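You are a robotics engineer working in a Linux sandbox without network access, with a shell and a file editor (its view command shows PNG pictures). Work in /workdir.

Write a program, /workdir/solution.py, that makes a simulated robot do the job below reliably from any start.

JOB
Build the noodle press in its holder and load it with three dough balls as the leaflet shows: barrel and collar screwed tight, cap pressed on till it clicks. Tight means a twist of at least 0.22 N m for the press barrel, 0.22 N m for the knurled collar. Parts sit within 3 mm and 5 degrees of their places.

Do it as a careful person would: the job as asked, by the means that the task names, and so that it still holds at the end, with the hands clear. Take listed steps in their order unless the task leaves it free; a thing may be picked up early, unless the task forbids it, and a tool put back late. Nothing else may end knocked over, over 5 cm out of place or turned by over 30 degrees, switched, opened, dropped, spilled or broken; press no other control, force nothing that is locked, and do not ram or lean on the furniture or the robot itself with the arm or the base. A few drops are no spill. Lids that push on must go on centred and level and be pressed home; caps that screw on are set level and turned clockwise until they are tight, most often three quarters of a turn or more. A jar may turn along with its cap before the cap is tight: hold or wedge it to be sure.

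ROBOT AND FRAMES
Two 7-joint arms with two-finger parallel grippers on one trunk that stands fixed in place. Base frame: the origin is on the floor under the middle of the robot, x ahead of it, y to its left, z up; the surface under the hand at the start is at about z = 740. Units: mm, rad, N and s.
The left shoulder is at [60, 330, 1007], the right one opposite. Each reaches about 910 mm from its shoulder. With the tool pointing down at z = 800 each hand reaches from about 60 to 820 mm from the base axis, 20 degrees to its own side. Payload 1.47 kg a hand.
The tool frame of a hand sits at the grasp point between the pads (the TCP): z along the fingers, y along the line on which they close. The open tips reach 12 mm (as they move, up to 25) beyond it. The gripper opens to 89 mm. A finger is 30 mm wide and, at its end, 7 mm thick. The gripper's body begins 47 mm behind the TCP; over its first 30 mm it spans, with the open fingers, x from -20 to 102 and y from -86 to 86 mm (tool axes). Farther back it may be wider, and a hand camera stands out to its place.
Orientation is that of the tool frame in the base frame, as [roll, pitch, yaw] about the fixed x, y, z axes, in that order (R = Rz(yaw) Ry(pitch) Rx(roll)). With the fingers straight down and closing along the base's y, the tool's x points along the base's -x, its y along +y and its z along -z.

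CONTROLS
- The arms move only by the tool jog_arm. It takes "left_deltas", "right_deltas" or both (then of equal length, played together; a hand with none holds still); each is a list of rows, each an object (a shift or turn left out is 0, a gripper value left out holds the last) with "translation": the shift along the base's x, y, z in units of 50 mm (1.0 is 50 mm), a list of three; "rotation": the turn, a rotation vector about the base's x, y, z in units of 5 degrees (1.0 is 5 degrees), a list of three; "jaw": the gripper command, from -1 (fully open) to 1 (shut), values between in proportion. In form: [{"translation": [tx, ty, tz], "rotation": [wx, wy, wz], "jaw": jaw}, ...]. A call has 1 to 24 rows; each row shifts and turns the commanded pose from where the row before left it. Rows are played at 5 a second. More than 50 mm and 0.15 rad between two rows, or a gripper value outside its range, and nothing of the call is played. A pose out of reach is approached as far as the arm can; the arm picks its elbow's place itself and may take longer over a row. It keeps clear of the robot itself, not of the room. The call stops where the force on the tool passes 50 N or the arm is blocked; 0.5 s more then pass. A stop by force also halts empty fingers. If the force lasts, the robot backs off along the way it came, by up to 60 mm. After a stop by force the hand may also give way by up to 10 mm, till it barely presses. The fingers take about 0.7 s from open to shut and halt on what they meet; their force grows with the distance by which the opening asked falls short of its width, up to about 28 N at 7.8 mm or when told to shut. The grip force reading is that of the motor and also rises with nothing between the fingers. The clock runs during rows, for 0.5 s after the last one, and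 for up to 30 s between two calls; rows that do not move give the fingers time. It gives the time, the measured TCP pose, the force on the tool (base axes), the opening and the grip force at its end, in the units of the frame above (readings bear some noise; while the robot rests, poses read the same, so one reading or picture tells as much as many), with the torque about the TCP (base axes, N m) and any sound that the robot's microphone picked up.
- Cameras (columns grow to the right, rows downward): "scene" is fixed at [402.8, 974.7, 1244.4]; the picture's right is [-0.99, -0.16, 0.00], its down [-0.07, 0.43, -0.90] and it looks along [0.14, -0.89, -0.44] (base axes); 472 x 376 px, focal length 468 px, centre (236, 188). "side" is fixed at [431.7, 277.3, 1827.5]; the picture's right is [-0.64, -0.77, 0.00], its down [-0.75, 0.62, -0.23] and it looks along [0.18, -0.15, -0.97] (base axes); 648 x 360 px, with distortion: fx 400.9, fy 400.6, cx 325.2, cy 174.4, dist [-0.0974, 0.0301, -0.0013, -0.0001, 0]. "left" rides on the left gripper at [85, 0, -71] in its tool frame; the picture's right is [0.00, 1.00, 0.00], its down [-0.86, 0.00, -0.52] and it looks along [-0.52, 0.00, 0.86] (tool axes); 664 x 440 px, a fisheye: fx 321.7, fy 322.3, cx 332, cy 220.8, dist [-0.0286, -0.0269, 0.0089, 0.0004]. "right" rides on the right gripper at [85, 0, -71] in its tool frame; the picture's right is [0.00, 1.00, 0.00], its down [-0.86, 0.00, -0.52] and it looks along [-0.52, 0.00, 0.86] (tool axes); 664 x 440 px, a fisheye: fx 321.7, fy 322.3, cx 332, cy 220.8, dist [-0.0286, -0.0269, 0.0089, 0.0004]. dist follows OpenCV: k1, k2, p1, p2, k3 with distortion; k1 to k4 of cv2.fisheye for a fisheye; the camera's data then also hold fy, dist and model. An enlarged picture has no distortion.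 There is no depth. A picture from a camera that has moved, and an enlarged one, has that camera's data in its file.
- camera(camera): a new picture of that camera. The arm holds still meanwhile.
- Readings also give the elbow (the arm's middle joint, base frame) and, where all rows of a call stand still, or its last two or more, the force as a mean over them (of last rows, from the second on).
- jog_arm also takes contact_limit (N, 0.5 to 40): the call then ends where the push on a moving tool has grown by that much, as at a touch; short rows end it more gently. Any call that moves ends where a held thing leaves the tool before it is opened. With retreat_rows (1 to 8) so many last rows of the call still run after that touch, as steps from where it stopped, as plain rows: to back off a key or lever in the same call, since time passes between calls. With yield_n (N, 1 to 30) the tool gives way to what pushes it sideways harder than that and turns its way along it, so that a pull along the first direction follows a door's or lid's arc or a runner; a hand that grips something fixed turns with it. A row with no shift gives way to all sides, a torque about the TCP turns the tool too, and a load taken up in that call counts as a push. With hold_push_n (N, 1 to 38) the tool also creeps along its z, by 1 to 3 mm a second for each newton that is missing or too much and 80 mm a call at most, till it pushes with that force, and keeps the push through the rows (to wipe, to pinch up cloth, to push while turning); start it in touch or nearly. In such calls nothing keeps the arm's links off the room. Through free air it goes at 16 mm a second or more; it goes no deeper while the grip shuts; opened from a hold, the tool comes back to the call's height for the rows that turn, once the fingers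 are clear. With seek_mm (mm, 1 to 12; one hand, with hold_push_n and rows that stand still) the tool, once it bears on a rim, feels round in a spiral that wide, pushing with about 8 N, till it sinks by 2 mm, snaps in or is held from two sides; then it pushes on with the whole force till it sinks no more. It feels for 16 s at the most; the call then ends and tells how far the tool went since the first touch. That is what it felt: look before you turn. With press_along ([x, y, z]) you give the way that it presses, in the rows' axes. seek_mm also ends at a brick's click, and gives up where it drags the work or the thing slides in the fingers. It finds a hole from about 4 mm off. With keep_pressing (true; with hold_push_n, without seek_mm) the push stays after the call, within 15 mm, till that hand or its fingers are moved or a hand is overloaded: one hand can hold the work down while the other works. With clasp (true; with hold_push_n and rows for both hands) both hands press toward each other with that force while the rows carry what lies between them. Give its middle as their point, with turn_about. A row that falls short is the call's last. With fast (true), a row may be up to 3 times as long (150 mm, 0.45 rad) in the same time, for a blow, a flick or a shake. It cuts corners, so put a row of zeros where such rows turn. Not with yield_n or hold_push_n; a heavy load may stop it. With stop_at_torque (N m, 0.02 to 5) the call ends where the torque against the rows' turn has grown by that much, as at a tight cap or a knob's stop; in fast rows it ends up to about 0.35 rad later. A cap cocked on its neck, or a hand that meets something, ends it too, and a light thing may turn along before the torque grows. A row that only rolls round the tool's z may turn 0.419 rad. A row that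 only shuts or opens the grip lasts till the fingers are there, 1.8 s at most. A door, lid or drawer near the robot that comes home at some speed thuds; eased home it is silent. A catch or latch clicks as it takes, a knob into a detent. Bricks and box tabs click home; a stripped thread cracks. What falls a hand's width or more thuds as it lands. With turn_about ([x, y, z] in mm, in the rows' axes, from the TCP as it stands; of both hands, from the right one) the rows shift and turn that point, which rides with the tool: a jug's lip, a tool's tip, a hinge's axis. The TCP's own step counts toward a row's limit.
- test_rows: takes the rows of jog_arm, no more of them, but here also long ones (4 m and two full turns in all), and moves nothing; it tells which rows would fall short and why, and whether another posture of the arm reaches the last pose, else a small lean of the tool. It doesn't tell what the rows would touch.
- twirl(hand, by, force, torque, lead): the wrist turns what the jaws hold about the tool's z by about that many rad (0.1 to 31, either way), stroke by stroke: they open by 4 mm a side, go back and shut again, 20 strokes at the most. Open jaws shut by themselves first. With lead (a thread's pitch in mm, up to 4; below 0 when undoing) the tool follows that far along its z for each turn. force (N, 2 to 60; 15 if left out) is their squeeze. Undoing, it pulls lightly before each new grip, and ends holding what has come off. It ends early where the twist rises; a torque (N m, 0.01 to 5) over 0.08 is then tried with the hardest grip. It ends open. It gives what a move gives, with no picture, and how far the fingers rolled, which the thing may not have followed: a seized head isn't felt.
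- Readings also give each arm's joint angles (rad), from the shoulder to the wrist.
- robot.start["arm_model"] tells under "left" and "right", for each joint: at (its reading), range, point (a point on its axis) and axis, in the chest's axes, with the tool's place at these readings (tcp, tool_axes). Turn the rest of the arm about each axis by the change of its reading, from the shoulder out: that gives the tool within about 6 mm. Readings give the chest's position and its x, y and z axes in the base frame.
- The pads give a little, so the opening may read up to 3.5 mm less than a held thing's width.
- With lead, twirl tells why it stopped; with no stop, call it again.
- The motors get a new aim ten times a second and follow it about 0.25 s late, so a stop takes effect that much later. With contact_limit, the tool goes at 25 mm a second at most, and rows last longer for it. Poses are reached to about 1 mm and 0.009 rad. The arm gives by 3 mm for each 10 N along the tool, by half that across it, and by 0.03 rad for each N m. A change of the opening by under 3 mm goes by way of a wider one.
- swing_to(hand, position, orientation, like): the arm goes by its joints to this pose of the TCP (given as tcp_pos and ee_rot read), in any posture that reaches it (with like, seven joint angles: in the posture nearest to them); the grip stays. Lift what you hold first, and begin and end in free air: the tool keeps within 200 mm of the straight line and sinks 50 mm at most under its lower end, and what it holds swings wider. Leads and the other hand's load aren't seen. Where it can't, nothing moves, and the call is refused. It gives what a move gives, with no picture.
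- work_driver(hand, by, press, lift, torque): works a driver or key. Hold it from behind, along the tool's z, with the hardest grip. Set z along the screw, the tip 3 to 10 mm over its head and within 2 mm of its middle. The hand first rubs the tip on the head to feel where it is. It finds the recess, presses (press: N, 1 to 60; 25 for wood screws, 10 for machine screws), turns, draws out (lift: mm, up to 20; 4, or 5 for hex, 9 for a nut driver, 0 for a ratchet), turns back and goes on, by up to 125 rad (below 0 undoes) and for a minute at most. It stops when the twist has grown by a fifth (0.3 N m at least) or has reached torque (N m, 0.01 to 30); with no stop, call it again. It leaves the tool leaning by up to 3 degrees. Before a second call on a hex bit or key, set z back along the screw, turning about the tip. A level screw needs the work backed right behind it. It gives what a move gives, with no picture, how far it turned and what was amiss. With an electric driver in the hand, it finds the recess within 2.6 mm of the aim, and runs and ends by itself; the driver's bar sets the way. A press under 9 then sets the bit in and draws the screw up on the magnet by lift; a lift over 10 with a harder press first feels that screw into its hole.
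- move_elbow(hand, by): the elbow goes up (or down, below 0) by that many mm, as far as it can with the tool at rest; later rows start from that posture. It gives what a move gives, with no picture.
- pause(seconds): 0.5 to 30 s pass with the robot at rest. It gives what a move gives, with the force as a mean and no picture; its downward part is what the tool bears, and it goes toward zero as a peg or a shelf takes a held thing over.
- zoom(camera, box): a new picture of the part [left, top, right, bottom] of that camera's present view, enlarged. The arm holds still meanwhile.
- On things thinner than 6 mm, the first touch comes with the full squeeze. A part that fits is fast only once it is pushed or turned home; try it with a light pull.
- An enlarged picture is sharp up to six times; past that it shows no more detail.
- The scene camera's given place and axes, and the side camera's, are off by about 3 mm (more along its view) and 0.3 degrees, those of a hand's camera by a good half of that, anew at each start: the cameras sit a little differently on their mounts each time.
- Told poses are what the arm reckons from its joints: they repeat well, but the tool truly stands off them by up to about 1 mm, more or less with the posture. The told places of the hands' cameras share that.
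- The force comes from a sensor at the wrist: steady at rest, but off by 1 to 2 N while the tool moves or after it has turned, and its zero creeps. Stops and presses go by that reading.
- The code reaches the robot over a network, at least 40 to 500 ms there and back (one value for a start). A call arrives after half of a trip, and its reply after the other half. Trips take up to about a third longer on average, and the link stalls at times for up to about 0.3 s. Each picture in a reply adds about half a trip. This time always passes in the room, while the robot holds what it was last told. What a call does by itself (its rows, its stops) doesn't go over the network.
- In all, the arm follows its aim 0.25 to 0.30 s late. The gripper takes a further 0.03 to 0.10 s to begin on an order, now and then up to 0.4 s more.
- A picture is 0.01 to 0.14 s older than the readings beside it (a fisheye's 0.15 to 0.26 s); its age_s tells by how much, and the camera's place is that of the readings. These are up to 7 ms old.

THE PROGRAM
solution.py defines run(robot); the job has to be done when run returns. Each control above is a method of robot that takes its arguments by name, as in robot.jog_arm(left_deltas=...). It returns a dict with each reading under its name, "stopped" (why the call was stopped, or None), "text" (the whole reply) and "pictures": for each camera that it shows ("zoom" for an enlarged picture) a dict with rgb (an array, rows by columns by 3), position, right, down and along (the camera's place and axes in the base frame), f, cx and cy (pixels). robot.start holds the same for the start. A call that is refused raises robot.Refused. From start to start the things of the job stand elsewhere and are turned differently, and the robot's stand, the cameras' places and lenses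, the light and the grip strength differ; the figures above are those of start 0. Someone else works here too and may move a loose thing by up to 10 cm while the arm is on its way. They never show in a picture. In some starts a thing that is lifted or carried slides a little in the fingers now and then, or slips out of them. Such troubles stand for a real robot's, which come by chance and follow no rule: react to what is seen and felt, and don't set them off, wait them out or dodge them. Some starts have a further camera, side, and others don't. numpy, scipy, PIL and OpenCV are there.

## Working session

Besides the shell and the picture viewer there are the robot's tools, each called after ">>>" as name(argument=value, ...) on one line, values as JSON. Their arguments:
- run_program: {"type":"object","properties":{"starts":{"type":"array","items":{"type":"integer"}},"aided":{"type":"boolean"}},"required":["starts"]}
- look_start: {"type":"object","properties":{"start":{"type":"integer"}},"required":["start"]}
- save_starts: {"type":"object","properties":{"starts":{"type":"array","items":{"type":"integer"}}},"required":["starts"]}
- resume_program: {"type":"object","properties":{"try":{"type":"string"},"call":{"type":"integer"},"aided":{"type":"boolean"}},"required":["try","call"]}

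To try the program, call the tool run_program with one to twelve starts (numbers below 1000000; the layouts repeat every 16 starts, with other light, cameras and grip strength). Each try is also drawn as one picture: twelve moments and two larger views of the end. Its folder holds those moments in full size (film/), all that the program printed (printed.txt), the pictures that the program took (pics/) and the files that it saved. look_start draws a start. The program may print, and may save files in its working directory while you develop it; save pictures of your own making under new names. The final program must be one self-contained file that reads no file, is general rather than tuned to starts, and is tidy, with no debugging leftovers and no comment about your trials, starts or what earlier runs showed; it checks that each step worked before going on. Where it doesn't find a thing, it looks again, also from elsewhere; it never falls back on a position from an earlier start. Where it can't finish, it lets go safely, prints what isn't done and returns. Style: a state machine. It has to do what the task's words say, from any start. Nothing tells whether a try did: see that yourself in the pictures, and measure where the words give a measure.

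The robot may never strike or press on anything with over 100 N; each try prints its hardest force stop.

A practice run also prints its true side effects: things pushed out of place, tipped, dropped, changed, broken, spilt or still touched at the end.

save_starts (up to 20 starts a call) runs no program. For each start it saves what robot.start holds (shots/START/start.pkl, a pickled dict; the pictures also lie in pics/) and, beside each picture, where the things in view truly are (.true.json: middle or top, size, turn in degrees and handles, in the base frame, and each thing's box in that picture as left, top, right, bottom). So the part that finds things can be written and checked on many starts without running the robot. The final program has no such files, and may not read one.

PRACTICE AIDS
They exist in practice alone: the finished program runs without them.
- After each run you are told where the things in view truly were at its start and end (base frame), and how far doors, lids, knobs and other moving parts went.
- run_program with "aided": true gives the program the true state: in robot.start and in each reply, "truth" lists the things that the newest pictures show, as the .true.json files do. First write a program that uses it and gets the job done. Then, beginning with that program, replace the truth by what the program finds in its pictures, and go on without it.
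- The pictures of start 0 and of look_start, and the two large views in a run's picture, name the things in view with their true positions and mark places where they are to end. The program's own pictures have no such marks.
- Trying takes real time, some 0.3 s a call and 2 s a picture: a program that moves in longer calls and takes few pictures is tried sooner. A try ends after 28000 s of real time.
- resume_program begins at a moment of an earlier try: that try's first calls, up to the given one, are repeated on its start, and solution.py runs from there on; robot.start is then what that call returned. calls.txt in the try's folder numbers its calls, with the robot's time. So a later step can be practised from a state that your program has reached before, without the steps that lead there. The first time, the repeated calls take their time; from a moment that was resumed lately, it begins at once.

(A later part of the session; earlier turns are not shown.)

```bash
cd /workdir/dev; cat p5_plan.py
```

```text
# ------------------------------------------------------------------------------------------- parts

@dataclass(frozen=True)
class Part:
    """A part and its place. Mouth, seat and ledge are heights above the foot of its host."""
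    name: str
    shape: Shape
    width: float                # between the fingers
    tips: float                 # how far above its foot the finger tips end
    steepest: float             # how far the hand may lean while it holds the part
    host: str                   # what it goes in or on
    mouth: float                # where its foot meets the host
    seat: float                 # where its foot ends up
    ledge: float = 0.0          # how far down the fingers can follow it
    drop: float = 0.0           # how far it may fall from the fingers into its seat
    thread: float = 0.0         # how much of the way it is screwed
    clicks: bool = False
    squeeze: float = OPEN       # how much narrower than the part the fingers are told to be


PARTS = [
    Part('die ring', RING, 48, 21.5, 60, 'holder', 26, 14, ledge=25, drop=5),
    Part('die', DIE, 39, 6, 30, 'die ring', 35, 28, ledge=36, drop=5.5),
    Part('seal', SEAL, 57, 0.7, 15, 'die ring', 35, 20, ledge=20, drop=5),
    Part('barrel', BARREL, 56, 68, 60, 'die ring', 35, 25, thread=9),
    Part('yoke', YOKE, 72, 1.5, 30, 'barrel', 127, 92),
    Part('collar', COLLAR, 58, 2, 45, 'barrel', 127, 110, ledge=110.5, thread=9),
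    *(Part(f'dough ball {n + 1}', BALL, 28, 5, 45, 'barrel', 127, 17 + 26 * n, ledge=128, drop=125 - 26 * n, squeeze=6)
      for n in range(3)),
    Part('peg', PEG, 36, 44, 60, 'barrel', 127, 97, ledge=128, drop=8),
    Part('bar', BAR, 52, 1.5, 30, 'peg', 105, 75),
    Part('cap', CAP, 26, 3, 60, 'peg', 105, 91, ledge=92, clicks=True),
]
PART_NAMED = {part.name: part for part in PARTS}
ABOVE_MOUTH = 12.0
LIFT = 30.0
LOW_THINGS = 10.5               # the height of the rails and boards on the table
PITCH = 3.0                     # of both threads
TIGHT = 0.35                    # N m
HEAVIEST = 6.0                  # N; no part weighs as much


@dataclass
class Grasp:
    tool: Pose                  # in the frame of the part
    width: float
    cost: float
    fits_press: bool            # whether the part can go onto the press like this
    period: int                 # the turn about the part's axis after which the grasp is the same; 0 for any turn


def grasp_of(part, pitch=0.0, along=0.0, roll=0.0, beyond=8.0):
    """A grasp leaning by pitch about the closing line, with the middle of the finger tips beyond the part's axis.

    Long parts may be taken along a handle, also leaning sideways by roll.
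    """
    width = 31 if along else part.width
    height = part.tips + np.abs(np.sin(np.radians([pitch, roll]))) @ (15 - beyond, width / 2 + 6)
    orientation = turn(roll * X) @ DOWN @ turn(pitch * Y)
    tips = np.array([beyond * np.sign(-pitch), 0, tip(width)])
    cost = (abs(pitch) / 22) ** 1.5 + abs(roll) / 4 + abs(along) / 60 + (8 - beyond) / 20
    return Grasp(Pose(along * X + height * Z - orientation @ tips, orientation), width, cost,
                 not along and abs(pitch) <= (0 if part.thread else 30), 180 * (part.shape.period == 180))


def way_down(load):
    """How a held part is put on the table: upright if its head points toward the hand, else on its side."""
    hanging = DOWN @ load.R
    axis = hanging[:, 2]
    return turn(swing(axis, Z if axis[2] > 0.1 else axis * (1, 1, 0))) @ hanging


@lru_cache(maxsize=None)
def grasps(part, upside_down):
    """The grasps in which a part can also be put down again, the cheapest first."""
    by_flats = upside_down and part.shape is RING
    end = replace(part, width=56, tips=14) if by_flats else part
    pitches = spread(part.steepest, 15)
    found = [grasp_of(end, pitch) for pitch in pitches]
    if part.shape.period == 180:
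        found += [grasp_of(end, *way) for way in itertools.product(pitches, (-92, 92), spread(18, 6))]
    elif part.tips < LOW_THINGS < part.shape.height:
        found.append(replace(grasp_of(replace(end, tips=LOW_THINGS + 0.3)), cost=55 / part.shape.height))
    if part.shape in (PEG, CAP):
        found += [grasp_of(end, pitch, beyond=-2) for pitch in (-30, 30)]
    if upside_down:
        flip = upended(part.shape) * Pose(R=turn(90 * Z))
        found = [replace(grasp, tool=flip * grasp.tool, fits_press=False, period=60 * by_flats)
                 for grasp in found if grasp.tool.tilt < 151]
    elif part.shape in ONE_WAY_UP:
        found += [replace(grasp, tool=backed(grasp.tool, -7), fits_press=False)
                  for grasp in (grasp_of(end, -90), grasp_of(end, 90))]
    found = [grasp for grasp in found
             if lowest(resting(part.shape, way_down(grasp.tool.inverse())) * grasp.tool, grasp.width) > TABLE]
    return sorted(found, key=lambda grasp: grasp.cost)


def spins(period):
    return [Pose(R=turn(angle * Z)) for angle in range(0, 360, period or 15)]


def seat_of(part, bodies):
    """Where a part belongs, on its host as that stands now."""
    host = bodies[part.host].pose
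    return Pose(host.outward(part.seat * Z), turn(swing(Z, host.axis)) @ bodies['holder'].pose.R)


def in_place(part, pose, bodies):
    """Whether a part that is seen in that pose sits in its seat, as far as a camera can tell."""
    aside, tilt = (10, 10) if part.shape in (PEG, BAR, CAP) else (7, 4.5)
    above = pose.p[2] - seat_of(part, bodies).p[2]
    return norm((pose.p - bodies['holder'].pose.p)[:2]) < aside and -5 < above < 6 and pose.tilt < tilt


def fall(part, load):
    """How far above its seat a held part is when the fingers come down to the ledge."""
    return part.ledge - part.seat - lowest(load.pose.inverse(), part.width)


def well_held(part, load):
    """Whether a part can go onto the press the way it sits in the fingers."""
    in_line = norm(load.pose.inverse().p[:2]) < 3.5 and load.pose.tilt > 177.5
    return fall(part, load) <= part.drop and (in_line or not part.thread)


# ---------------------------------------------------------------------------------------- planning

def segment_distance(points, a, b):
    share = np.clip((points - a) @ (b - a) / norm(b - a) ** 2, 0, 1)
    return norm(points - a - share[:, None] * (b - a))


def lowest(tool, opening, load=None):
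    """The height of the lowest point of a hand and of the load that it holds."""
    corners = hand_corners(round(opening)).reshape(-1, 3)
    return tool.outward(np.concatenate([corners, load.hull]) if load else corners)[:, 2].min()


def backed(tool, by):
    return tool.shifted(-by * tool.axis)


def standoff(tool, opening, body):
    """The tool drawn back from a grasp till its camera sees all of the body."""
    return backed(tool, tip(opening) + 45 - tool.inward(body.hull)[:, 2].min())


class Space:
    """The room in which one arm may move."""

    def __init__(self, arm, bodies, idle_hand=()):
        self.arm, self.bodies = arm, bodies
        self.cloud = np.concatenate([np.reshape(idle_hand, (-1, 3)), *(body.hull for body in bodies)])

    def clearance(self, tool, opening, load=None, fingers=True):
        """The gap between the arm with its load and the nearest thing; gaps over 30 count as 30."""
        local = tool.inward(self.cloud)
        boxes = hand_boxes(round(opening))[0 if fingers else 4:, :, None]
        near = local[(np.abs(local - (25, 0, -60)) < 120).all(1)]
        gaps = [norm(np.maximum(0, np.maximum(boxes[:, 0] - near, near - boxes[:, 1])))]
        joints = self.arm.bones(tool)
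        high = self.cloud[self.cloud[:, 2] > min(joint[2] for joint in joints) - 80]
        gaps += [segment_distance(high, a, b) - 50 for a, b in itertools.pairwise(joints)]
        if load:
            gaps.append(load.distance(local, 30))
        return min(gap.min(initial=30) for gap in gaps)

    def strain(self, *tools):
        """What it costs the arm to take these poses; infinite if it can't."""
        twist = self.arm.twist(self.arm.stance_of(tools[0]))
        steep = max(0, 150 - tools[0].tilt)
        if steep > 36 or not 20 + steep <= twist <= 315 - steep or not all(map(self.arm.reaches, tools)):
            return math.inf
        stretch = max(norm(self.arm.wrist(tool) - self.arm.shoulder) for tool in tools)
        outward = max(0, tools[0].axis[:2] @ unit((tools[0].p - self.arm.shoulder)[:2]) - 0.5)
        return max(0, stretch - ARM_LONGEST + 25) / 40 + abs(twist - 150) / 600 + 5 * outward

    def path_cost(self, stances, opening, load):
        cost = sum(norm(b[:3] - a[:3]) for a, b in itertools.pairwise(stances))
        for tool in map(pose_at, steps_along(stances, 15, 8)):
            gap = self.clearance(tool, opening, load) if self.arm.reaches(tool) else 0
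            if gap < 2:
                return math.inf
            cost += 0.3 * (30 - gap) ** 2
        return cost

    def cheapest(self, paths, opening, load):
        return min(((self.path_cost(path, opening, load), path) for path in paths), key=lambda way: way[0])

    def drawn_in(self, stance, by):
        return stance + np.pad(by * unit((self.arm.shoulder - stance[:3])[:2]), (0, 4))

    def ways_up(self, stance, height):
        """Paths that rise from a stance, perhaps first backing out and perhaps drawing the arm in."""
        out = stance - np.pad(70 * unit(pose_at(stance).axis[:2].round(1)), (0, 4))
        for first, pull in itertools.product((stance, out, self.drawn_in(stance, 70)), (0, 50, 130)):
            top = self.drawn_in(first, pull)
            top[2] = max(top[2], height)
            yield [stance, first, top]

    def route(self, start, goal, floor, opening, load=None):
        """Stances from start to goal: up till the hand and its load are above the floor, across, and down."""
        if norm(goal - start) < 70 and self.path_cost([start, goal], opening, load) < 1000:
            return [goal]
        hang = max(stance[2] - lowest(pose_at(stance), opening, load) for stance in (start, goal))
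        best_cost, best = math.inf, None
        for height in floor + hang + np.arange(0, 300, 45):
            if 2 * height - start[2] - goal[2] + norm((goal - start)[:2]) > best_cost:
                break
            up_cost, up = self.cheapest(self.ways_up(start, height), opening, load)
            down_cost, down = self.cheapest(self.ways_up(goal, height), opening, load)
            ways = ([up[-1], self.drawn_in((up[-1] + down[-1]) / 2, by), down[-1]] for by in (0, 120, 240, -120))
            cost, across = self.cheapest(ways, opening, load)
            if up_cost + cost + down_cost < best_cost:
                best_cost, best = up_cost + cost + down_cost, up + across + down[::-1]
        if best is None:
            raise Trouble(f'the {self.arm.name} arm has no free way')
        return [b for a, b in itertools.pairwise(best) if norm(b - a) > 0.01]


def closeness(gap):
    return math.inf if gap < 3 else max(0, 20 - gap) ** 2 / 80


@dataclass
class Pick:
    cost: float
    tool: Pose = None
    opening: float = OPEN


@dataclass
class Place:
    cost: float
    tool: Pose = None
    hover: Pose = None          # where the hand waits before it goes there


@dataclass
class Plan:
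    cost: float
    arm: Arm = None
    grasp: Grasp = None
    pick: Pick = None
    aside: bool = False         # whether the part goes to a free spot on the table, not onto the press


def least(options, default):
    return min(options, key=lambda option: option.cost, default=default)


@dataclass
class Planner:
    """Chooses hands, grasps and free spots among the bodies, given by name."""
    arms: list
    bodies: dict
    bare: np.ndarray            # a map over GROUND of where the table is known to be bare
    built: int
    misses: list                # tool poses at which a pick has failed

    def space(self, arm, without=None):
        return Space(arm, [body for name, body in self.bodies.items() if name != without])

    def clutter(self, points):
        """For each point, from 0 to 1, whether something other than bare table is under it."""
        return 1 - sample(self.bare, (points - GROUND[0, 0])[:, 1::-1] / CELL, cv2.BORDER_CONSTANT)

    def risk(self, tool, width, opening):
        """What it costs that a hand going in for a grasp may meet things whose shapes aren't known."""
        corners = hand_corners(round(opening))[6:].reshape(-1, 3)
        body = np.concatenate([backed(tool, by).outward(corners) for by in (0, 40, 80)])
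        clutter = self.clutter(body)
        cost = clutter.mean() + 12 * (clutter * (body[:, 2] < TABLE + 55)).mean() ** 0.5
        if lowest(tool, width) < TABLE + LOW_THINGS:
            across = np.linspace(width / 2 + 3, opening / 2 + 10, 6)
            cost += 8 * self.clutter(tool.outward(lattice(spread(18, 3), [*across, *-across], [tip(opening)]))).mean() ** 0.5
        for miss in self.misses:
            if norm(miss.p - tool.p) < 25:
                cost += (miss.R[:, 1] @ tool.R[:, 1]) ** 4 * (1.5 + 3 * (angle_between(miss.axis, tool.axis) < 10))
        return cost

    def picks(self, space, part, pose, grasp):
        body = Body(part.shape, pose)
        on_press = norm((body.middle - self.bodies['holder'].middle)[:2]) < 12
        for spin in spins(grasp.period):
            tool = pose * spin * grasp.tool
            above = standoff(tool, grasp.width, body)
            strain = space.strain(tool, above, tool.shifted(LIFT * Z))
            if strain == math.inf or lowest(tool, grasp.width) < TABLE:
                continue
            for slack, cost in ((16, 0), (8, 1)):
                opening = grasp.width + slack
                cost += closeness(min(space.clearance(tool, opening, fingers=not on_press),
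                                      space.clearance(backed(tool, 30), opening), space.clearance(above, opening)))
                yield Pick(strain + cost + self.risk(tool, grasp.width, opening), tool, opening)

    def places_on_press(self, space, part, load, width):
        """Ways to bring a load, given in the tool frame, to its seat."""
        seat = seat_of(part, self.bodies)
        for spin in spins(part.shape.period):
            tool = seat * spin * load.pose.inverse()
            entry = tool.shifted((part.mouth - part.seat + ABOVE_MOUTH) * seat.axis)
            if space.strain(entry) == math.inf:
                continue
            deepest = tool.shifted(max(0, fall(part, load)) * Z)
            gap = min(space.clearance(entry, width, fingers=False), space.clearance(deepest, width + 14, fingers=False))
            asides = [(-45, side * (width / 2 + 35), 0) for side in (1, -1)] if part.shape.period == 180 else [-55 * X]
            for aside in asides:
                hover = entry.shifted(tool.R @ aside * (1, 1, 0) + 8 * Z)
                yield Place(space.strain(entry, hover) + closeness(min(gap, space.clearance(hover, width, load))),
                            tool, hover)

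    def places_on_table(self, space, load, width, pose):
        for yaw in range(0, 360, 180 if load.shape.period == 180 else 15):
            tool = pose.turned(yaw * Z, pose.outward(load.shape.middle)) * load.pose.inverse()
            tool = tool.shifted(max(0, TABLE - lowest(tool, width)) * Z)
            hover = tool.shifted(LIFT * Z)
            strain = space.strain(tool, hover, standoff(tool, width, Body(load.shape, tool * load.pose)))
            if strain < math.inf:
                gap = min(space.clearance(tool, width + 14, load), space.clearance(hover, width, load))
                yield Place(strain + closeness(gap) + self.risk(tool, width, width + 14), tool, hover)

    def ways_to_take(self, part, pose, onto_press):
        """For each arm, its best way to pick a part up, counting the way onto the press if so asked."""
        for arm in self.arms:
            space, best = self.space(arm, part.name), Plan(math.inf)
            for grasp in grasps(part, pose.tilt > 135):
                if grasp.cost >= best.cost or onto_press and not grasp.fits_press:
                    continue
                pick = least(self.picks(space, part, pose, grasp), Pick(math.inf))
                cost = grasp.cost + pick.cost
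                if onto_press and cost < best.cost:
                    load = Body(part.shape, pick.tool.inverse() * pose)
                    cost += least(self.places_on_press(space, part, load, grasp.width), Place(math.inf)).cost
                best = least([best, Plan(cost, arm, grasp, pick, not onto_press)], best)
            yield best

    def delivery(self, part, pose):
        return least(self.ways_to_take(part, pose, True), None)

    def free_spots(self, part, orientation, here):
        """Poses on bare table, well away from everything, the nearest first."""
        cloud = self.space(None, part.name).cloud * (1, 1, 0)
        outline = resting(part.shape, orientation).outward(part.shape.hull) * (1, 1, 0)
        outline = np.concatenate([outline / 2, outline, outline + 18 * np.sign(outline)])
        for spot in sorted(lattice(np.arange(330, 660, 40), spread(480, 40)), key=lambda spot: norm(spot - here)):
            pose = resting(part.shape, orientation, spot)
            gap = Body(part.shape, pose).distance(cloud + (TABLE + 5) * Z, 60).min()
            if gap > 50 and self.clutter(spot + outline).mean() < 0.01:
                yield pose

    def spot_aside(self, arm, part, load, width, here):
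        """Where an arm can put a part down so that it is easy to take onto the press from there."""
        space, options = self.space(arm, part.name), []
        orientation = self.bodies['holder'].pose.R if part.shape.period == 180 else way_down(load.pose)
        for pose in self.free_spots(part, orientation, here):
            places = [place for place in self.places_on_table(space, load, width, pose) if place.cost < 3]
            for place in places[::3] if pose.tilt > 45 else sorted(places, key=lambda place: place.cost)[:1]:
                onward = self.at_turn_of(part).ways_to_take(part, place.tool * load.pose, pose.tilt < 45)
                place.cost = place.cost / 2 + least(onward, None).cost
                options.append(place)
            if least(options, Place(math.inf)).cost < 0.5 + 0.1 * len(options):
                break
        return least(options, Place(math.inf))

    def relay(self, part):
        """A plan to move a part to a better spot."""
        pose = self.bodies[part.name].pose
        for plan in sorted(self.ways_to_take(part, pose, False), key=lambda plan: plan.cost):
            if plan.cost < math.inf:
                load = Body(part.shape, plan.pick.tool.inverse() * pose)
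                plan.cost += 2.5 + self.spot_aside(plan.arm, part, load, plan.grasp.width, pose.p).cost
                if plan.cost < math.inf:
                    return plan
        return Plan(math.inf)

    def at_turn_of(self, part):
        """The planner for the time when all earlier parts are on the press."""
        bodies = dict(self.bodies)
        for earlier in PARTS[self.built:PARTS.index(part)]:
            bodies[earlier.name] = Body(earlier.shape, seat_of(earlier, bodies))
        return replace(self, bodies=bodies, built=PARTS.index(part))

    def plan(self, part):
        """Straight onto the press if it is the part's turn and that is easy; else by way of a free spot."""
        direct = self.delivery(part, self.bodies[part.name].pose) if part is PARTS[self.built] else Plan(math.inf)
        return direct if direct.cost < 3 else least([direct, self.relay(part)], None)

    def effort(self, part):
        """How hard a part is to pick up."""
        return least(self.ways_to_take(part, self.bodies[part.name].pose, False), None).cost

    def next_part(self):
        """The part whose turn it is, unless a later one is in its way or would be shut in by it."""
        part, *later = PARTS[self.built:]
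        later = [other for other in later if other.name in self.bodies]
        if part.name in self.bodies and self.effort(part) > 6:
            for other in later:
                rest = {name: body for name, body in self.bodies.items() if name != other.name}
                if replace(self, bodies=rest).effort(part) < 4 and self.effort(other) < 5:
                    return other
        if part.shape is YOKE:
            for other in later:
                if self.at_turn_of(other).effort(other) > self.effort(other) + 2:
                    return other
        return part
```

```bash
cd /workdir/dev; cat p6_job.py
```

```text
# ----------------------------------------------------------------------------------- state machine

PARKING = np.array([270.0, 450.0, 1060.0])
LOOKOUTS = np.array([(560, 180, 1040), (420, 270, 1060), (480, 0, 1060), (650, 370, 1020), (330, 100, 1040)], float)
TROUBLES_PER_PART, STEPS_PER_PART = 9, 90


class Job:
    """Each state is a method that does one step, checks it, and returns the next state."""

    def __init__(self, robot):
        self.robot = robot
        self.arms = [Arm(robot, 'left'), Arm(robot, 'right')]
        self.arm = self.arms[0]             # the arm at work; the other one is parked
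        self.bodies = {}                    # all that has been found, by name
        self.ground = np.zeros((2, *GROUND.shape[:2]), np.float32)      # how often it was seen bare, and seen at all
        self.built = 0                      # how many of PARTS are in their places
        self.part, self.plan, self.place = PARTS[0], None, None
        self.load = None                    # the part in the fingers, in the tool frame
        self.snags = 0                      # how often the present step had to be done again
        self.misses = []
        self.surveyed = False

    def run(self):
        state, steps, troubles = self.start, Counter(), Counter()
        while state:
            steps[self.part] += 1
            if steps[self.part] > STEPS_PER_PART or troubles[self.part] > TROUBLES_PER_PART:
                state = self.give_up
            try:
                state = state()
            except (Trouble, self.robot.Refused) as trouble:
                print(f'{self.part.name}: {trouble}')
                troubles[self.part] += 1
                state = self.recover

    # ------------------------------------------------------------------------------------ moving

    @property
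    def planner(self):
        bare = cv2.medianBlur(np.float32(self.ground[0] > 0.65 * self.ground[1]), 3)
        return Planner(self.arms, self.bodies, bare, self.built, self.misses)

    @property
    def idle_arm(self):
        return self.arms[self.arm is self.arms[0]]

    def go(self, stance):
        """Takes the working arm to a stance. A load is kept low, but above any part that hasn't been found."""
        idle = self.idle_arm.pose.outward(lattice(spread(100, 50), spread(80, 40), range(-300, 30, 40)))
        space = Space(self.arm, list(self.bodies.values()), idle)
        tops = [part.shape.height for part in PARTS[self.built:]
                if not self.load or part.name not in (*self.bodies, self.part.name)]
        floor = TABLE + 25 + max(10 if self.load and self.load.shape.radius < 99 else 50, *tops, 0)
        self.arm.travel(space.route(self.arm.stance, stance, floor, self.arm.opening, self.load))

    def park(self):
        self.go(self.arm.upright(PARKING * (1, self.arm.side, 1)))

    def use(self, arm):
        if arm is not self.arm:
            self.park()
            self.arm = arm

    @property
    def held(self):
        return Body(self.load.shape, self.arm.pose * self.load.pose)

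    def check_grip(self):
        if not -6 < self.arm.opening - self.plan.grasp.width < 6:
            raise Trouble(f'it is not properly between the fingers, which are {self.arm.opening:.0f} mm apart')

    def lift(self, height):
        """Raises the load. If more than one part comes up with it, all is set back and let go."""
        arm, low = self.arm, self.arm.pose
        arm.withdraw(low.shifted(height * Z))
        if arm.read('contact_force')[2] < -HEAVIEST:
            arm.creep(low, 12, 2)
            self.let_go()
            raise Trouble('something else came up with it')

    def hover_over(self, plan, body):
        """Brings a hand to where it sees the body that it is to take."""
        if plan.cost == math.inf:
            raise Trouble('no hand can get at it')
        self.plan = plan
        self.use(plan.arm)
        self.arm.open_to(plan.pick.opening)
        self.go(self.arm.stance_of(standoff(plan.pick.tool, plan.grasp.width, body)))

    def take_hold(self):
        arm, part, tool = self.arm, self.part, self.plan.pick.tool
        self.misses.append(tool)
        if not (arm.creep(backed(tool, 6), 4) and arm.creep(tool, 4, 2) and arm.settle(tool)):
            raise Trouble('the fingers met something on the way down')
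        arm.open_to(max(0, self.plan.grasp.width - part.squeeze))
        self.check_grip()
        self.misses.pop()
        self.vacate(self.bodies[part.name])
        self.load, self.snags = Body(part.shape, tool.inverse() * self.bodies.pop(part.name).pose), 0

    def let_go(self):
        """Opens the fingers and draws the hand back till it sees the part."""
        arm, width = self.arm, self.plan.grasp.width
        body = self.bodies[self.part.name] = self.held
        self.load = None
        arm.open_to(width + 14 if body.pose.tilt < 45 else OPEN)
        arm.withdraw(backed(standoff(arm.pose, width, body), -40))
        self.go(arm.stance_near(arm.eased(standoff(arm.pose, width, body))))

    def lay_down(self):
        """Lowers the load onto whatever is under it."""
        self.arm.creep(self.arm.pose.shifted((TABLE - lowest(self.arm.pose, self.arm.opening, self.load)) * Z), 3, 2)
        self.let_go()

    # ----------------------------------------------------------------------------------- looking

    def others(self, name):
        """What may hide the thing of that name."""
        held = [self.held] if self.load else []
        return held + [body for other, body in self.bodies.items() if other not in (name, 'leaflet')]

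    def look(self):
        view = self.arm.look()
        if 'leaflet' in self.bodies:
            front = self.bodies['leaflet'].hull
            view.cover(front[view.pose.inward(front)[:, 2] > 0])
        return view

    def map_table(self, view):
        """Notes where a view shows bare table and where not, leaving out what known things hide. Near counts most."""
        for body in self.others(None):
            view.cover(body.hull[view.pose.inward(body.hull)[:, 2] > 0])
        seen = view.shows(GROUND)
        self.ground *= np.where(seen, 0.8, 1)
        self.ground += [seen & (view.from_above('table', TABLE) > 0.3), seen] / norm(GROUND - view.pose.p) ** 2

    def vacate(self, body):
        """Notes that the table is bare where a body lay flat on it."""
        foot = body.hull[body.hull[:, 2] < TABLE + 8]
        if len(foot) and min(body.pose.tilt % 90, -body.pose.tilt % 90) < 1:
            cells = cv2.convexHull(((foot - GROUND[0, 0])[:, 1::-1] / CELL).round().astype(np.int32))
            for layer in self.ground:
                cv2.fillConvexPoly(layer, cells, 300 ** -2)

    def lookouts(self, last=None):
        """Wide views: from where the hand is, from above where a body was last, then from one lookout after another."""
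        yield self.look()
        if last:
            out = (last.middle - self.arm.shoulder) * (1, 1, 0)
            self.go(self.arm.upright(self.arm.shoulder + np.clip(norm(out) - 75, 240, 590) * unit(out) + 35 * Z, 20))
            yield self.look()
        for points in (LOOKOUTS[:2], LOOKOUTS[2:]):
            for arm in (self.arm, self.idle_arm):
                self.use(arm)
                for point in points:
                    self.go(arm.upright(point * (1, arm.side, 1), 20))
                    yield self.look()

    def examine(self, name, shape, guess):
        """Looks closely at a thing that should lie near a guess; notes where it is, or forgets it."""
        view = self.arm.zoom(guess.outward(shape.hull), 20)
        sighting = fit_loose(view, shape, guess, 8, self.others(name))
        self.bodies.pop(name, None)
        if convincing(view, shape, sighting):
            self.bodies[name] = Body(shape, sighting.pose)
            self.map_table(view)
        return name in self.bodies

    def find(self, view, name, shape):
        """Looks for a thing in a wide view; tells whether it was found."""
        others = self.others(name)
        found = [candidate for ways in [upright_ways(shape)] + fallen_ways(shape) * self.surveyed
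                 for candidate in candidates(view, shape, ways, others)]
        for score, pose in sorted(found, key=lambda candidate: -candidate[0])[:5]:
            body, loose = Body(shape, pose), [other for other in others if other.shape is not HOLDER]
            taken = clashes(shape, pose, loose) or any(norm(other.middle - body.middle) < 16 for other in others)
            near = any(norm(body.middle - arm.shoulder) < 880 for arm in self.arms)
            if score > 0.6 and near and not taken and self.examine(name, shape, pose):
                return True
        return False

    def find_parts(self, view):
        """Looks for the loose parts that aren't known, the big ones first; gives those still missing."""
        missing = [part for part in PARTS[self.built:] if part.name not in self.bodies]
        for part in sorted(missing, key=lambda part: -part.shape.radius):
            self.find(view, part.name, part.shape)
        return [part for part in missing if part.name not in self.bodies]

    def sight_host(self):
        """Measures, with the camera of the working hand, where the host of the part stands."""
        name = self.part.host
        host = self.bodies[name]
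        top = host.hull[host.shape.hull[:, 2] > host.shape.height - 36]
        view = self.arm.zoom(top[norm((top - host.middle)[:, :2]) < 45], 10)
        if host.shape is PEG:
            sighting = fit_peg(view, seat_of(PART_NAMED[name], self.bodies), self.others(name))
        else:
            sighting = fit_level(view, host.shape, host.pose, 5, self.others(name))
        if sighting.edges < 0.45:
            raise Trouble(f'the {name} is not seen where it should be')
        self.bodies[name] = Body(host.shape, sighting.pose)

    def sight_load(self):
        """Measures how the part sits in the fingers; tells whether it still sits much as it did."""
        tool, shape, others = self.arm.pose, self.load.shape, list(self.bodies.values())
        pose = tool * self.load.pose
        near = self.load.hull[norm(self.load.hull[:, :2]) < 90]
        view = self.arm.zoom(tool.outward(near[near[:, 2] > -10]), 12)
        firm = refine(view, shape, pose, (3, 3, 2, 1, 1, 3 if shape.period else 0.01), others, pose.R)
        poses = [pose.turned(pitch * tool.R[:, 1], tool.outward(15 * Z)) for pitch in sorted(spread(24, 3), key=abs)]
        poses += yawed(shape, pose, 8)[1::2]
        slid = fit_freely(view, shape, poses, lattice(spread(10, 1), [0], spread(14, 2)) @ tool.R.T, others)
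        sighting = slid if slid.edges > firm.edges + 0.05 else firm
        sunk = (pose.p - sighting.pose.p) @ pose.axis
        before = self.load.hull
        if sighting.edges > 0.5:
            self.load = Body(shape, tool.inverse() * sighting.pose.shifted(sunk * pose.axis * (abs(sunk) < 3)))
        return norm(self.load.hull - before).max() < 7

    def sight_seated(self):
        """Measures where the part sits on the press; None if it isn't seen there."""
        part, seat = self.part, seat_of(self.part, self.bodies)
        poses = leanings(seat) if part.shape is PEG else yawed(part.shape, seat, 30 if part.shape is DIE else 12)
        view = self.arm.zoom(seat.outward(part.shape.hull), 12)
        sighting = fit_freely(view, part.shape, poses, lattice(spread(5, 1), spread(5, 1)), self.others(part.name))
        return sighting.pose if sighting.edges > 0.55 else None

    def sight_ball(self):
        """The same for a ball, by looking straight down into the barrel."""
        arm, barrel = self.arm, self.bodies['barrel']
        stance = arm.upright(barrel.pose.outward((BARREL.height + 135) * Z), 170)
        stance[:3] -= pose_at(stance).R @ arm.lens.pose.p
        self.go(stance)
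        view = arm.zoom(barrel.pose.outward([BARREL.height * Z]), 30)
        barrel = Body(BARREL, fit_level(view, BARREL, barrel.pose, 4, []).pose)
        heights = [part.seat for part in PARTS[:self.built + 1] if part.shape is BALL]
        below, this = [0.7, *(ball_outline(view, barrel, height) for height in heights)][-2:]
        return seat_of(self.part, self.bodies) if this > max(0.4, below - 0.15) else None

    # ------------------------------------------------------------------------------------ states

    def start(self):
        for self.arm in sorted(self.arms, key=lambda arm: -arm.side * arm.pose.p[1]):
            self.go(self.arm.upright(LOOKOUTS[1] * (1, self.arm.side, 1), 20))
            self.arm.wood = self.arm.look().table_colour()
        views = [arm.look() for arm in self.arms]
        self.use(self.idle_arm)
        if not any(self.find(view, 'holder', HOLDER) for view in self.lookouts()):
            raise Trouble('the holder is not to be seen')
        holder = self.bodies['holder']
        holder.pose = Pose((*holder.pose.p[:2], TABLE), levelled(holder.pose.R))
        leaflet = fit_leaflet(views, holder.pose)
        if leaflet:
            self.bodies['leaflet'] = Body(LEAFLET, leaflet.shifted(-6 * X))
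        return self.calibrate

    def calibrate(self):
        """Finds out how each camera sits on its mount, by looking at the holder with the wrist turned four ways."""
        for arm in (self.arm, self.idle_arm):
            self.use(arm)
            holder = self.bodies['holder']
            outward = unit(np.cross(holder.middle - arm.shoulder, Z))
            for lean in range(0, 50, 5):
                tools = [pose_at(arm.upright(holder.middle + 175 * Z, twist)).turned(lean * outward, holder.middle)
                         for twist in (295, 205, 115, 25)]
                if all(map(arm.reaches, tools)):
                    break
            equations, seen = [], []
            for tool in tools:
                self.go(arm.stance_of(tool))
                sighting = fit_level(arm.zoom(holder.hull, 8), HOLDER, holder.pose, 9, self.others('holder'), rise=9)
                if sighting.edges > 0.4:
                    equations.append(np.hstack([-tool.R, np.eye(3, 2)]))
                    seen.append(sighting.pose.p - TABLE * Z)
            if len(seen) < 3:
                raise Trouble('the holder is not seen well enough')
            solution = np.linalg.lstsq(np.vstack(equations), np.concatenate(seen), rcond=None)[0]
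            arm.lens_error += solution[:3]
            holder.pose.p[:2] = solution[3:]
        return self.survey

    def survey(self):
        """Finds the parts, and where the table is bare."""
        views = []
        for view in self.lookouts():
            views.append(view)
            if not self.find_parts(view) and len(views) > 4:
                break
        for view in views:
            self.map_table(view)
        self.surveyed = True
        return self.choose

    def choose(self):
        if self.built == len(PARTS):
            return self.finish
        self.part, self.snags = self.planner.next_part(), 0
        return self.approach if self.part.name in self.bodies else self.search

    def search(self):
        """Looks for the part where it was last, then all over the table, and then in its place on the press."""
        part, last = self.part, self.bodies.pop(self.part.name, None)
        due = part is PARTS[self.built]
        if last and self.examine(part.name, part.shape, last.pose):
            return self.accept if due and in_place(part, self.bodies[part.name].pose, self.bodies) else self.choose
        if any(part not in self.find_parts(view) for view in self.lookouts(last)):
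            return self.choose
        return self.inspect if due else self.choose

    def approach(self):
        """Goes to just above the part and makes sure that it still lies there."""
        part, body = self.part, self.bodies[self.part.name]
        self.hover_over(self.planner.plan(part), body)
        if not self.examine(part.name, part.shape, body.pose):
            return self.search
        pick = self.plan.pick
        planned, pick.tool = pick.tool, self.bodies[part.name].pose * body.pose.inverse() * pick.tool
        change = planned.inverse() * pick.tool
        self.snags += 1
        return self.pick if max(norm(change.p), norm(turn_of(change.R))) < 4 + 2 * self.snags else self.approach

    def pick(self):
        self.take_hold()
        self.lift(LIFT)
        self.check_grip()
        return self.set_aside if self.plan.aside else self.carry

    def set_aside(self):
        """Stands the part on a free spot of the table."""
        arm, self.plan.aside = self.arm, True
        place = self.planner.spot_aside(arm, self.part, self.load, self.plan.grasp.width, self.held.middle)
        if place.cost == math.inf:
            raise Trouble('there is no free spot for it')
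        self.go(arm.stance_of(place.hover))
        self.check_grip()
        if self.part.shape in ONE_WAY_UP and not self.sight_load():
            return self.set_aside
        if arm.creep(place.tool.shifted(10 * Z), 4):
            arm.creep(place.tool.shifted(-10 * Z), 3, 1.5)
        self.let_go()
        if not self.examine(self.part.name, self.part.shape, self.bodies[self.part.name].pose):
            raise Trouble('it is not where it was put down')
        return self.choose

    def carry(self):
        """Brings the part next to the press, and measures both from there."""
        planner, load = self.planner, self.load
        places = planner.places_on_press(planner.space(self.arm), self.part, load, self.plan.grasp.width)
        self.place = least(places, Place(math.inf))
        if self.place.cost == math.inf or not well_held(self.part, load):
            return self.set_aside
        self.go(self.arm.stance_of(self.place.hover))
        self.check_grip()
        if not self.sight_load() or not well_held(self.part, self.load):
            return self.carry
        self.sight_host()
        return self.insert

    def insert(self):
        """Lowers the part along its host's axis till it bears, feeling for the opening if it catches."""
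        arm, part = self.arm, self.part
        seat = seat_of(part, self.bodies)
        spin = (seat.inverse() * self.held.pose).yaw
        spin -= wrap(spin, part.shape.period) if part.shape.period else 0
        seated = seat * Pose(R=turn(spin * Z)) * self.load.pose.inverse()
        end = max(fall(part, self.load), part.thread)

        def at(height):
            return seated.shifted(height * seat.axis)

        def short():
            return (arm.pose.p - seated.p) @ seat.axis - end

        mouth, falls = max(part.mouth - part.seat, end), end > part.thread + 1
        if not (arm.creep(at(mouth + ABOVE_MOUTH)) and arm.settle(at(mouth + 4))):
            raise Trouble('it touched something above the press')
        arm.heard = ''
        for _ in range(3):
            arm.creep(at(end if falls else end - 4), 4, 1.5)
            self.check_grip()
            if short() < (1.5 if falls else np.clip((mouth - end) / 2, 3, 6)):
                return self.screw if part.thread else self.press if part.clicks else self.release
            if not self.sight_load():
                raise Trouble('it has slid in the fingers')
            arm.jog([{}] * 3, hold_push_n=6, seek_mm=3, press_along=list(-seat.axis))
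            offset = arm.pose.p - seated.p
            seated = seated.shifted(offset - offset @ seat.axis * seat.axis)
        raise Trouble(f'it stuck {short():.0f} mm above its place')

    def screw(self):
        """Turns the part down its whole thread till it is tight. Failing that, it is turned off again."""
        arm, whole = self.arm, self.part.thread / PITCH
        arm.jog([{}] * 4, hold_push_n=8)
        turns = arm.twirl(whole + 2, force=25, torque=TIGHT, lead=PITCH)
        if 'torque asked for' in arm.hindrance and turns > whole - 0.5:
            return self.release
        arm.twirl(-turns - 1, force=40, lead=-PITCH)
        arm.open_to(0)
        raise Trouble('it did not get tight at the end of its thread')

    def press(self):
        along = list(-seat_of(self.part, self.bodies).axis)
        for force in (12, 15, 20):
            self.arm.jog([{}] * 8, hold_push_n=force, press_along=along)
            if 'snap' in self.arm.heard or 'click' in self.arm.heard:
                return self.release
        raise Trouble('it did not click')

    def release(self):
        """Lets go. A part that was felt to get tight or heard to click needs no further check."""
        self.let_go()
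        return self.accept if self.part.thread or self.part.clicks else self.check

    def inspect(self):
        """Goes to where the part's seat can be seen."""
        arm, body = self.arm, Body(self.part.shape, seat_of(self.part, self.bodies))
        arm.open_to(OPEN)
        self.go(arm.stance_of(arm.eased(standoff(pose_at(arm.upright(body.middle, 130)), OPEN, body))))
        return self.check

    def check(self):
        """Makes sure by eye that the part sits in its place."""
        pose = self.sight_ball() if self.part.shape is BALL else self.sight_seated()
        if not pose or not in_place(self.part, pose, self.bodies):
            raise Trouble('it is not seen in its place')
        return self.accept

    def accept(self):
        part = self.part
        self.bodies[part.name] = Body(part.shape, seat_of(part, self.bodies))
        self.built += 1
        self.arm.wary = False
        return self.square if part.shape in (COLLAR, CAP) else self.choose

    def square(self):
        """Turns a cross piece back if the part that went on over it has dragged it askew."""
        part = self.part = PARTS[self.built - 2]
        for _ in range(2):
            pose = self.sight_seated()
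            skew = wrap(pose.yaw - self.bodies['holder'].pose.yaw, 180) if pose else 0
            if abs(skew) < 2.5:
                break
            pose = seat_of(part, self.bodies) * Pose(R=turn(skew * Z))
            self.hover_over(self.planner.delivery(part, pose), self.bodies[PARTS[self.built - 1].name])
            arm = self.arm
            above = arm.pose
            if arm.creep(self.plan.pick.tool, 3, 2):
                arm.open_to(part.width - 4)
                arm.jog([{'rotation': list(-skew * pose.axis / 5 / 12)}] * 12, stop_at_torque=0.3 if skew > 0 else 0.18)
                arm.open_to(self.plan.pick.opening)
            arm.withdraw(above)
        return self.choose

    def recover(self):
        """Gets the hand free, so that the step can be tried anew."""
        arm, part = self.arm, self.part
        if not self.surveyed:
            return self.start
        over_press = norm((arm.pose.p - self.bodies['holder'].middle)[:2]) < 45
        if self.load and arm.opening > self.plan.grasp.width - 5:
            self.snags += 1
            clear = self.bodies[part.host].pose.p[2] + part.mouth if over_press else TABLE
            if self.snags > 3 and not over_press:
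                self.lay_down()
                return self.search
            self.lift(max(15 * arm.wary, clear + 20 - self.held.hull[:, 2].min()))
            return self.set_aside if self.plan.aside or self.snags > 1 else self.carry
        lost, self.load = self.load, None
        if self.plan and lowest(arm.pose, arm.opening) < TABLE + (260 if over_press else 110):
            arm.open_to(max(arm.opening + 4, self.plan.pick.opening))
            arm.withdraw(backed(arm.pose, 60))
        if lost and over_press and part.drop and not self.plan.aside:
            return self.inspect
        return self.choose if PARTS.index(part) < self.built else self.search

    def finish(self):
        self.park()
        print('The press is built and loaded.')

    def give_up(self):
        """Puts down what the hand holds, gets it clear and tells what is left."""
        for step in (self.recover, self.set_aside, self.lay_down, self.park):
            with suppress(Trouble, self.robot.Refused):
                if self.load or step in (self.recover, self.park):
                    step()
        print('Not done:', ', '.join(part.name for part in PARTS[self.built:]) or 'getting the hands clear')


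def run(robot):
    Job(robot).run()
```

```bash
cd /workdir/dev; cat lib.py ed.py; ls ../runs | tail -30; nproc
```

```text
import glob,pickle,json,os,time
for f in sorted(glob.glob('/workdir/dev/p[0-9]_*.py')): exec(compile(open(f).read(),f,'exec'))
np.set_printoptions(precision=2,suppress=True,linewidth=200)
def overlay(view,bodies,others=(),crop=None,size=None,text=None):
    im=np.ascontiguousarray(view.rgb).copy(); k=1; o=np.zeros(2)
    uvs=[view.project(b.pose.outward(visible_edges(view,b,others)[0])) for b in bodies]
    if crop and sum(map(len,uvs)):
        a=np.concatenate(uvs); c=(a.min(0)+a.max(0))/2; h=(a.max(0)-a.min(0)).max()/2*crop+4
        k=size/(2*h); o=c-h
        im=cv2.warpAffine(im,np.array([[k,0,-k*o[0]],[0,k,-k*o[1]]]),(size,size),flags=cv2.INTER_CUBIC)
    elif size:
        k=size/im.shape[1]; im=cv2.warpAffine(im,np.array([[k,0,0],[0,k,0.]]),(size,size),flags=cv2.INTER_AREA)
    for uv in uvs:
        for u in uv: cv2.circle(im,tuple(np.round((u-o)*k*16).astype(int).tolist()),16,(0,255,255),-1,cv2.LINE_AA,4)
    if text:
        for i,t in enumerate(text.split('\n')):
            cv2.putText(im,t,(3,13+14*i),0,0.42,(0,0,0),3); cv2.putText(im,t,(3,13+14*i),0,0.42,(255,255,0),1)
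    return im
def sheet(ims,cols,name='/workdir/pics/m1.png'):
    ims=list(ims)
    while len(ims)%cols: ims.append(ims[0]*0)
    cv2.imwrite(name,np.vstack([np.hstack(ims[i:i+cols]) for i in range(0,len(ims),cols)])[...,::-1])
SH={'six-sided die ring':RING,'seven-hole die':DIE,'rubber seal':SEAL,'dark handle yoke':YOKE,'stiff dough ball':BALL,'plunger peg':PEG,'pale plunger bar':BAR,'press barrel':BARREL,'knurled collar':COLLAR,'plunger cap':CAP}
def tbody(t): return Body(SH[t['name']],Pose((*t['centre'][:2],t['foot_top_z'][0] if not t['tilt'] else t['centre'][2]-SH[t['name']].height/2),turn(t['yaw']*Z)))
def fake(name,reading,wood=None):
    a=Arm.__new__(Arm); a.name=name; a.reading=reading; a.wood=wood; a.lens_error=np.zeros(3); a.side=1 if name=='left' else -1; a.shoulder=np.array([60,330*a.side,1007.]); return a
def load14(d):
    log,T=pickle.load(open(d+'/log.pkl','rb')); wood={}; W=[];Zs=[]
    for k,h,i,r,p,t in log:
        if k=='wide' and i==1: wood[h]=fake(h,r).view_of(p).table_colour()
    for k,h,i,r,p,t in log: (W if k=='wide' else Zs).append((fake(h,r,wood[h]).view_of(p),t))
    return W,Zs,[t for t in T if t['name'] in SH]
D14=sorted(glob.glob('/workdir/runs/014_*'),key=lambda s:int(s.split('start')[1]))
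def unflat(x):
    if isinstance(x,(list,tuple)) and len(x) and isinstance(x[0],str):
        return Pose(*x[1:]) if x[0]=='Pose' else Body(globals()[x[1]],Pose(*x[2:]))
    return [unflat(y) for y in x] if isinstance(x,(list,tuple)) else x
def loadf(run,i):
    name,n,jpg,png,v,a,k,p,ts=pickle.load(open('/workdir/runs/%s/f%03d.pkl'%(run,i),'rb'))
    w=View.__new__(View); w.rgb=cv2.imdecode(jpg,1); w.size=np.array(w.rgb.shape[1::-1]); w.uncovered=cv2.imdecode(png,0); w.pose,w.focal,w.centre,w.fisheye,w.wood=unflat(v); w.likeness={}; w.levels={}
    from types import SimpleNamespace as S
    return S(name=name,n=n,shape=globals()[n],view=w,a=unflat(a),k=k,pose=unflat(p),ts=ts)
def loadpic(run,name,wood=None):
    d=json.load(open(f'/workdir/runs/{run}/pics/{name}.json')); d['rgb']=cv2.imread(f'/workdir/runs/{run}/pics/{name}.png')[...,::-1].copy(); return View(d,wood)
def loads(run,call):
    s=pickle.load(open(f'/workdir/runs/{run}/s{call}.pkl','rb')); s['bodies']={k:Body(globals()[n],Pose(p,R)) for k,(n,p,R) in s['bodies'].items()}; return s
def rep(f,*pairs):
    s=open('/workdir/dev/'+f).read()
    for a,b in zip(pairs[::2],pairs[1::2]):
        assert s.count(a)==1,(s.count(a),a)
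        s=s.replace(a,b)
    open('/workdir/dev/'+f,'w').write(s)
def between(f,a,b,new):
    s=open('/workdir/dev/'+f).read(); i=s.index(a); j=s.index(b,i+1) if b else len(s)
    open('/workdir/dev/'+f,'w').write(s[:i]+new+s[j:])
014_start8
014_start9
015_start1
016_start1
017_start1
018_start1
019_start0
019_start2
019_start3
019_start9
020_start3
021_start0
021_start4
021_start5
021_start6
022_start5
022_start6
022_start7
023_start10
023_start11
023_start8
023_start9
024_start10
025_start10
026_start12
026_start13
026_start14
026_start15
027_start15
028_start15
2
```

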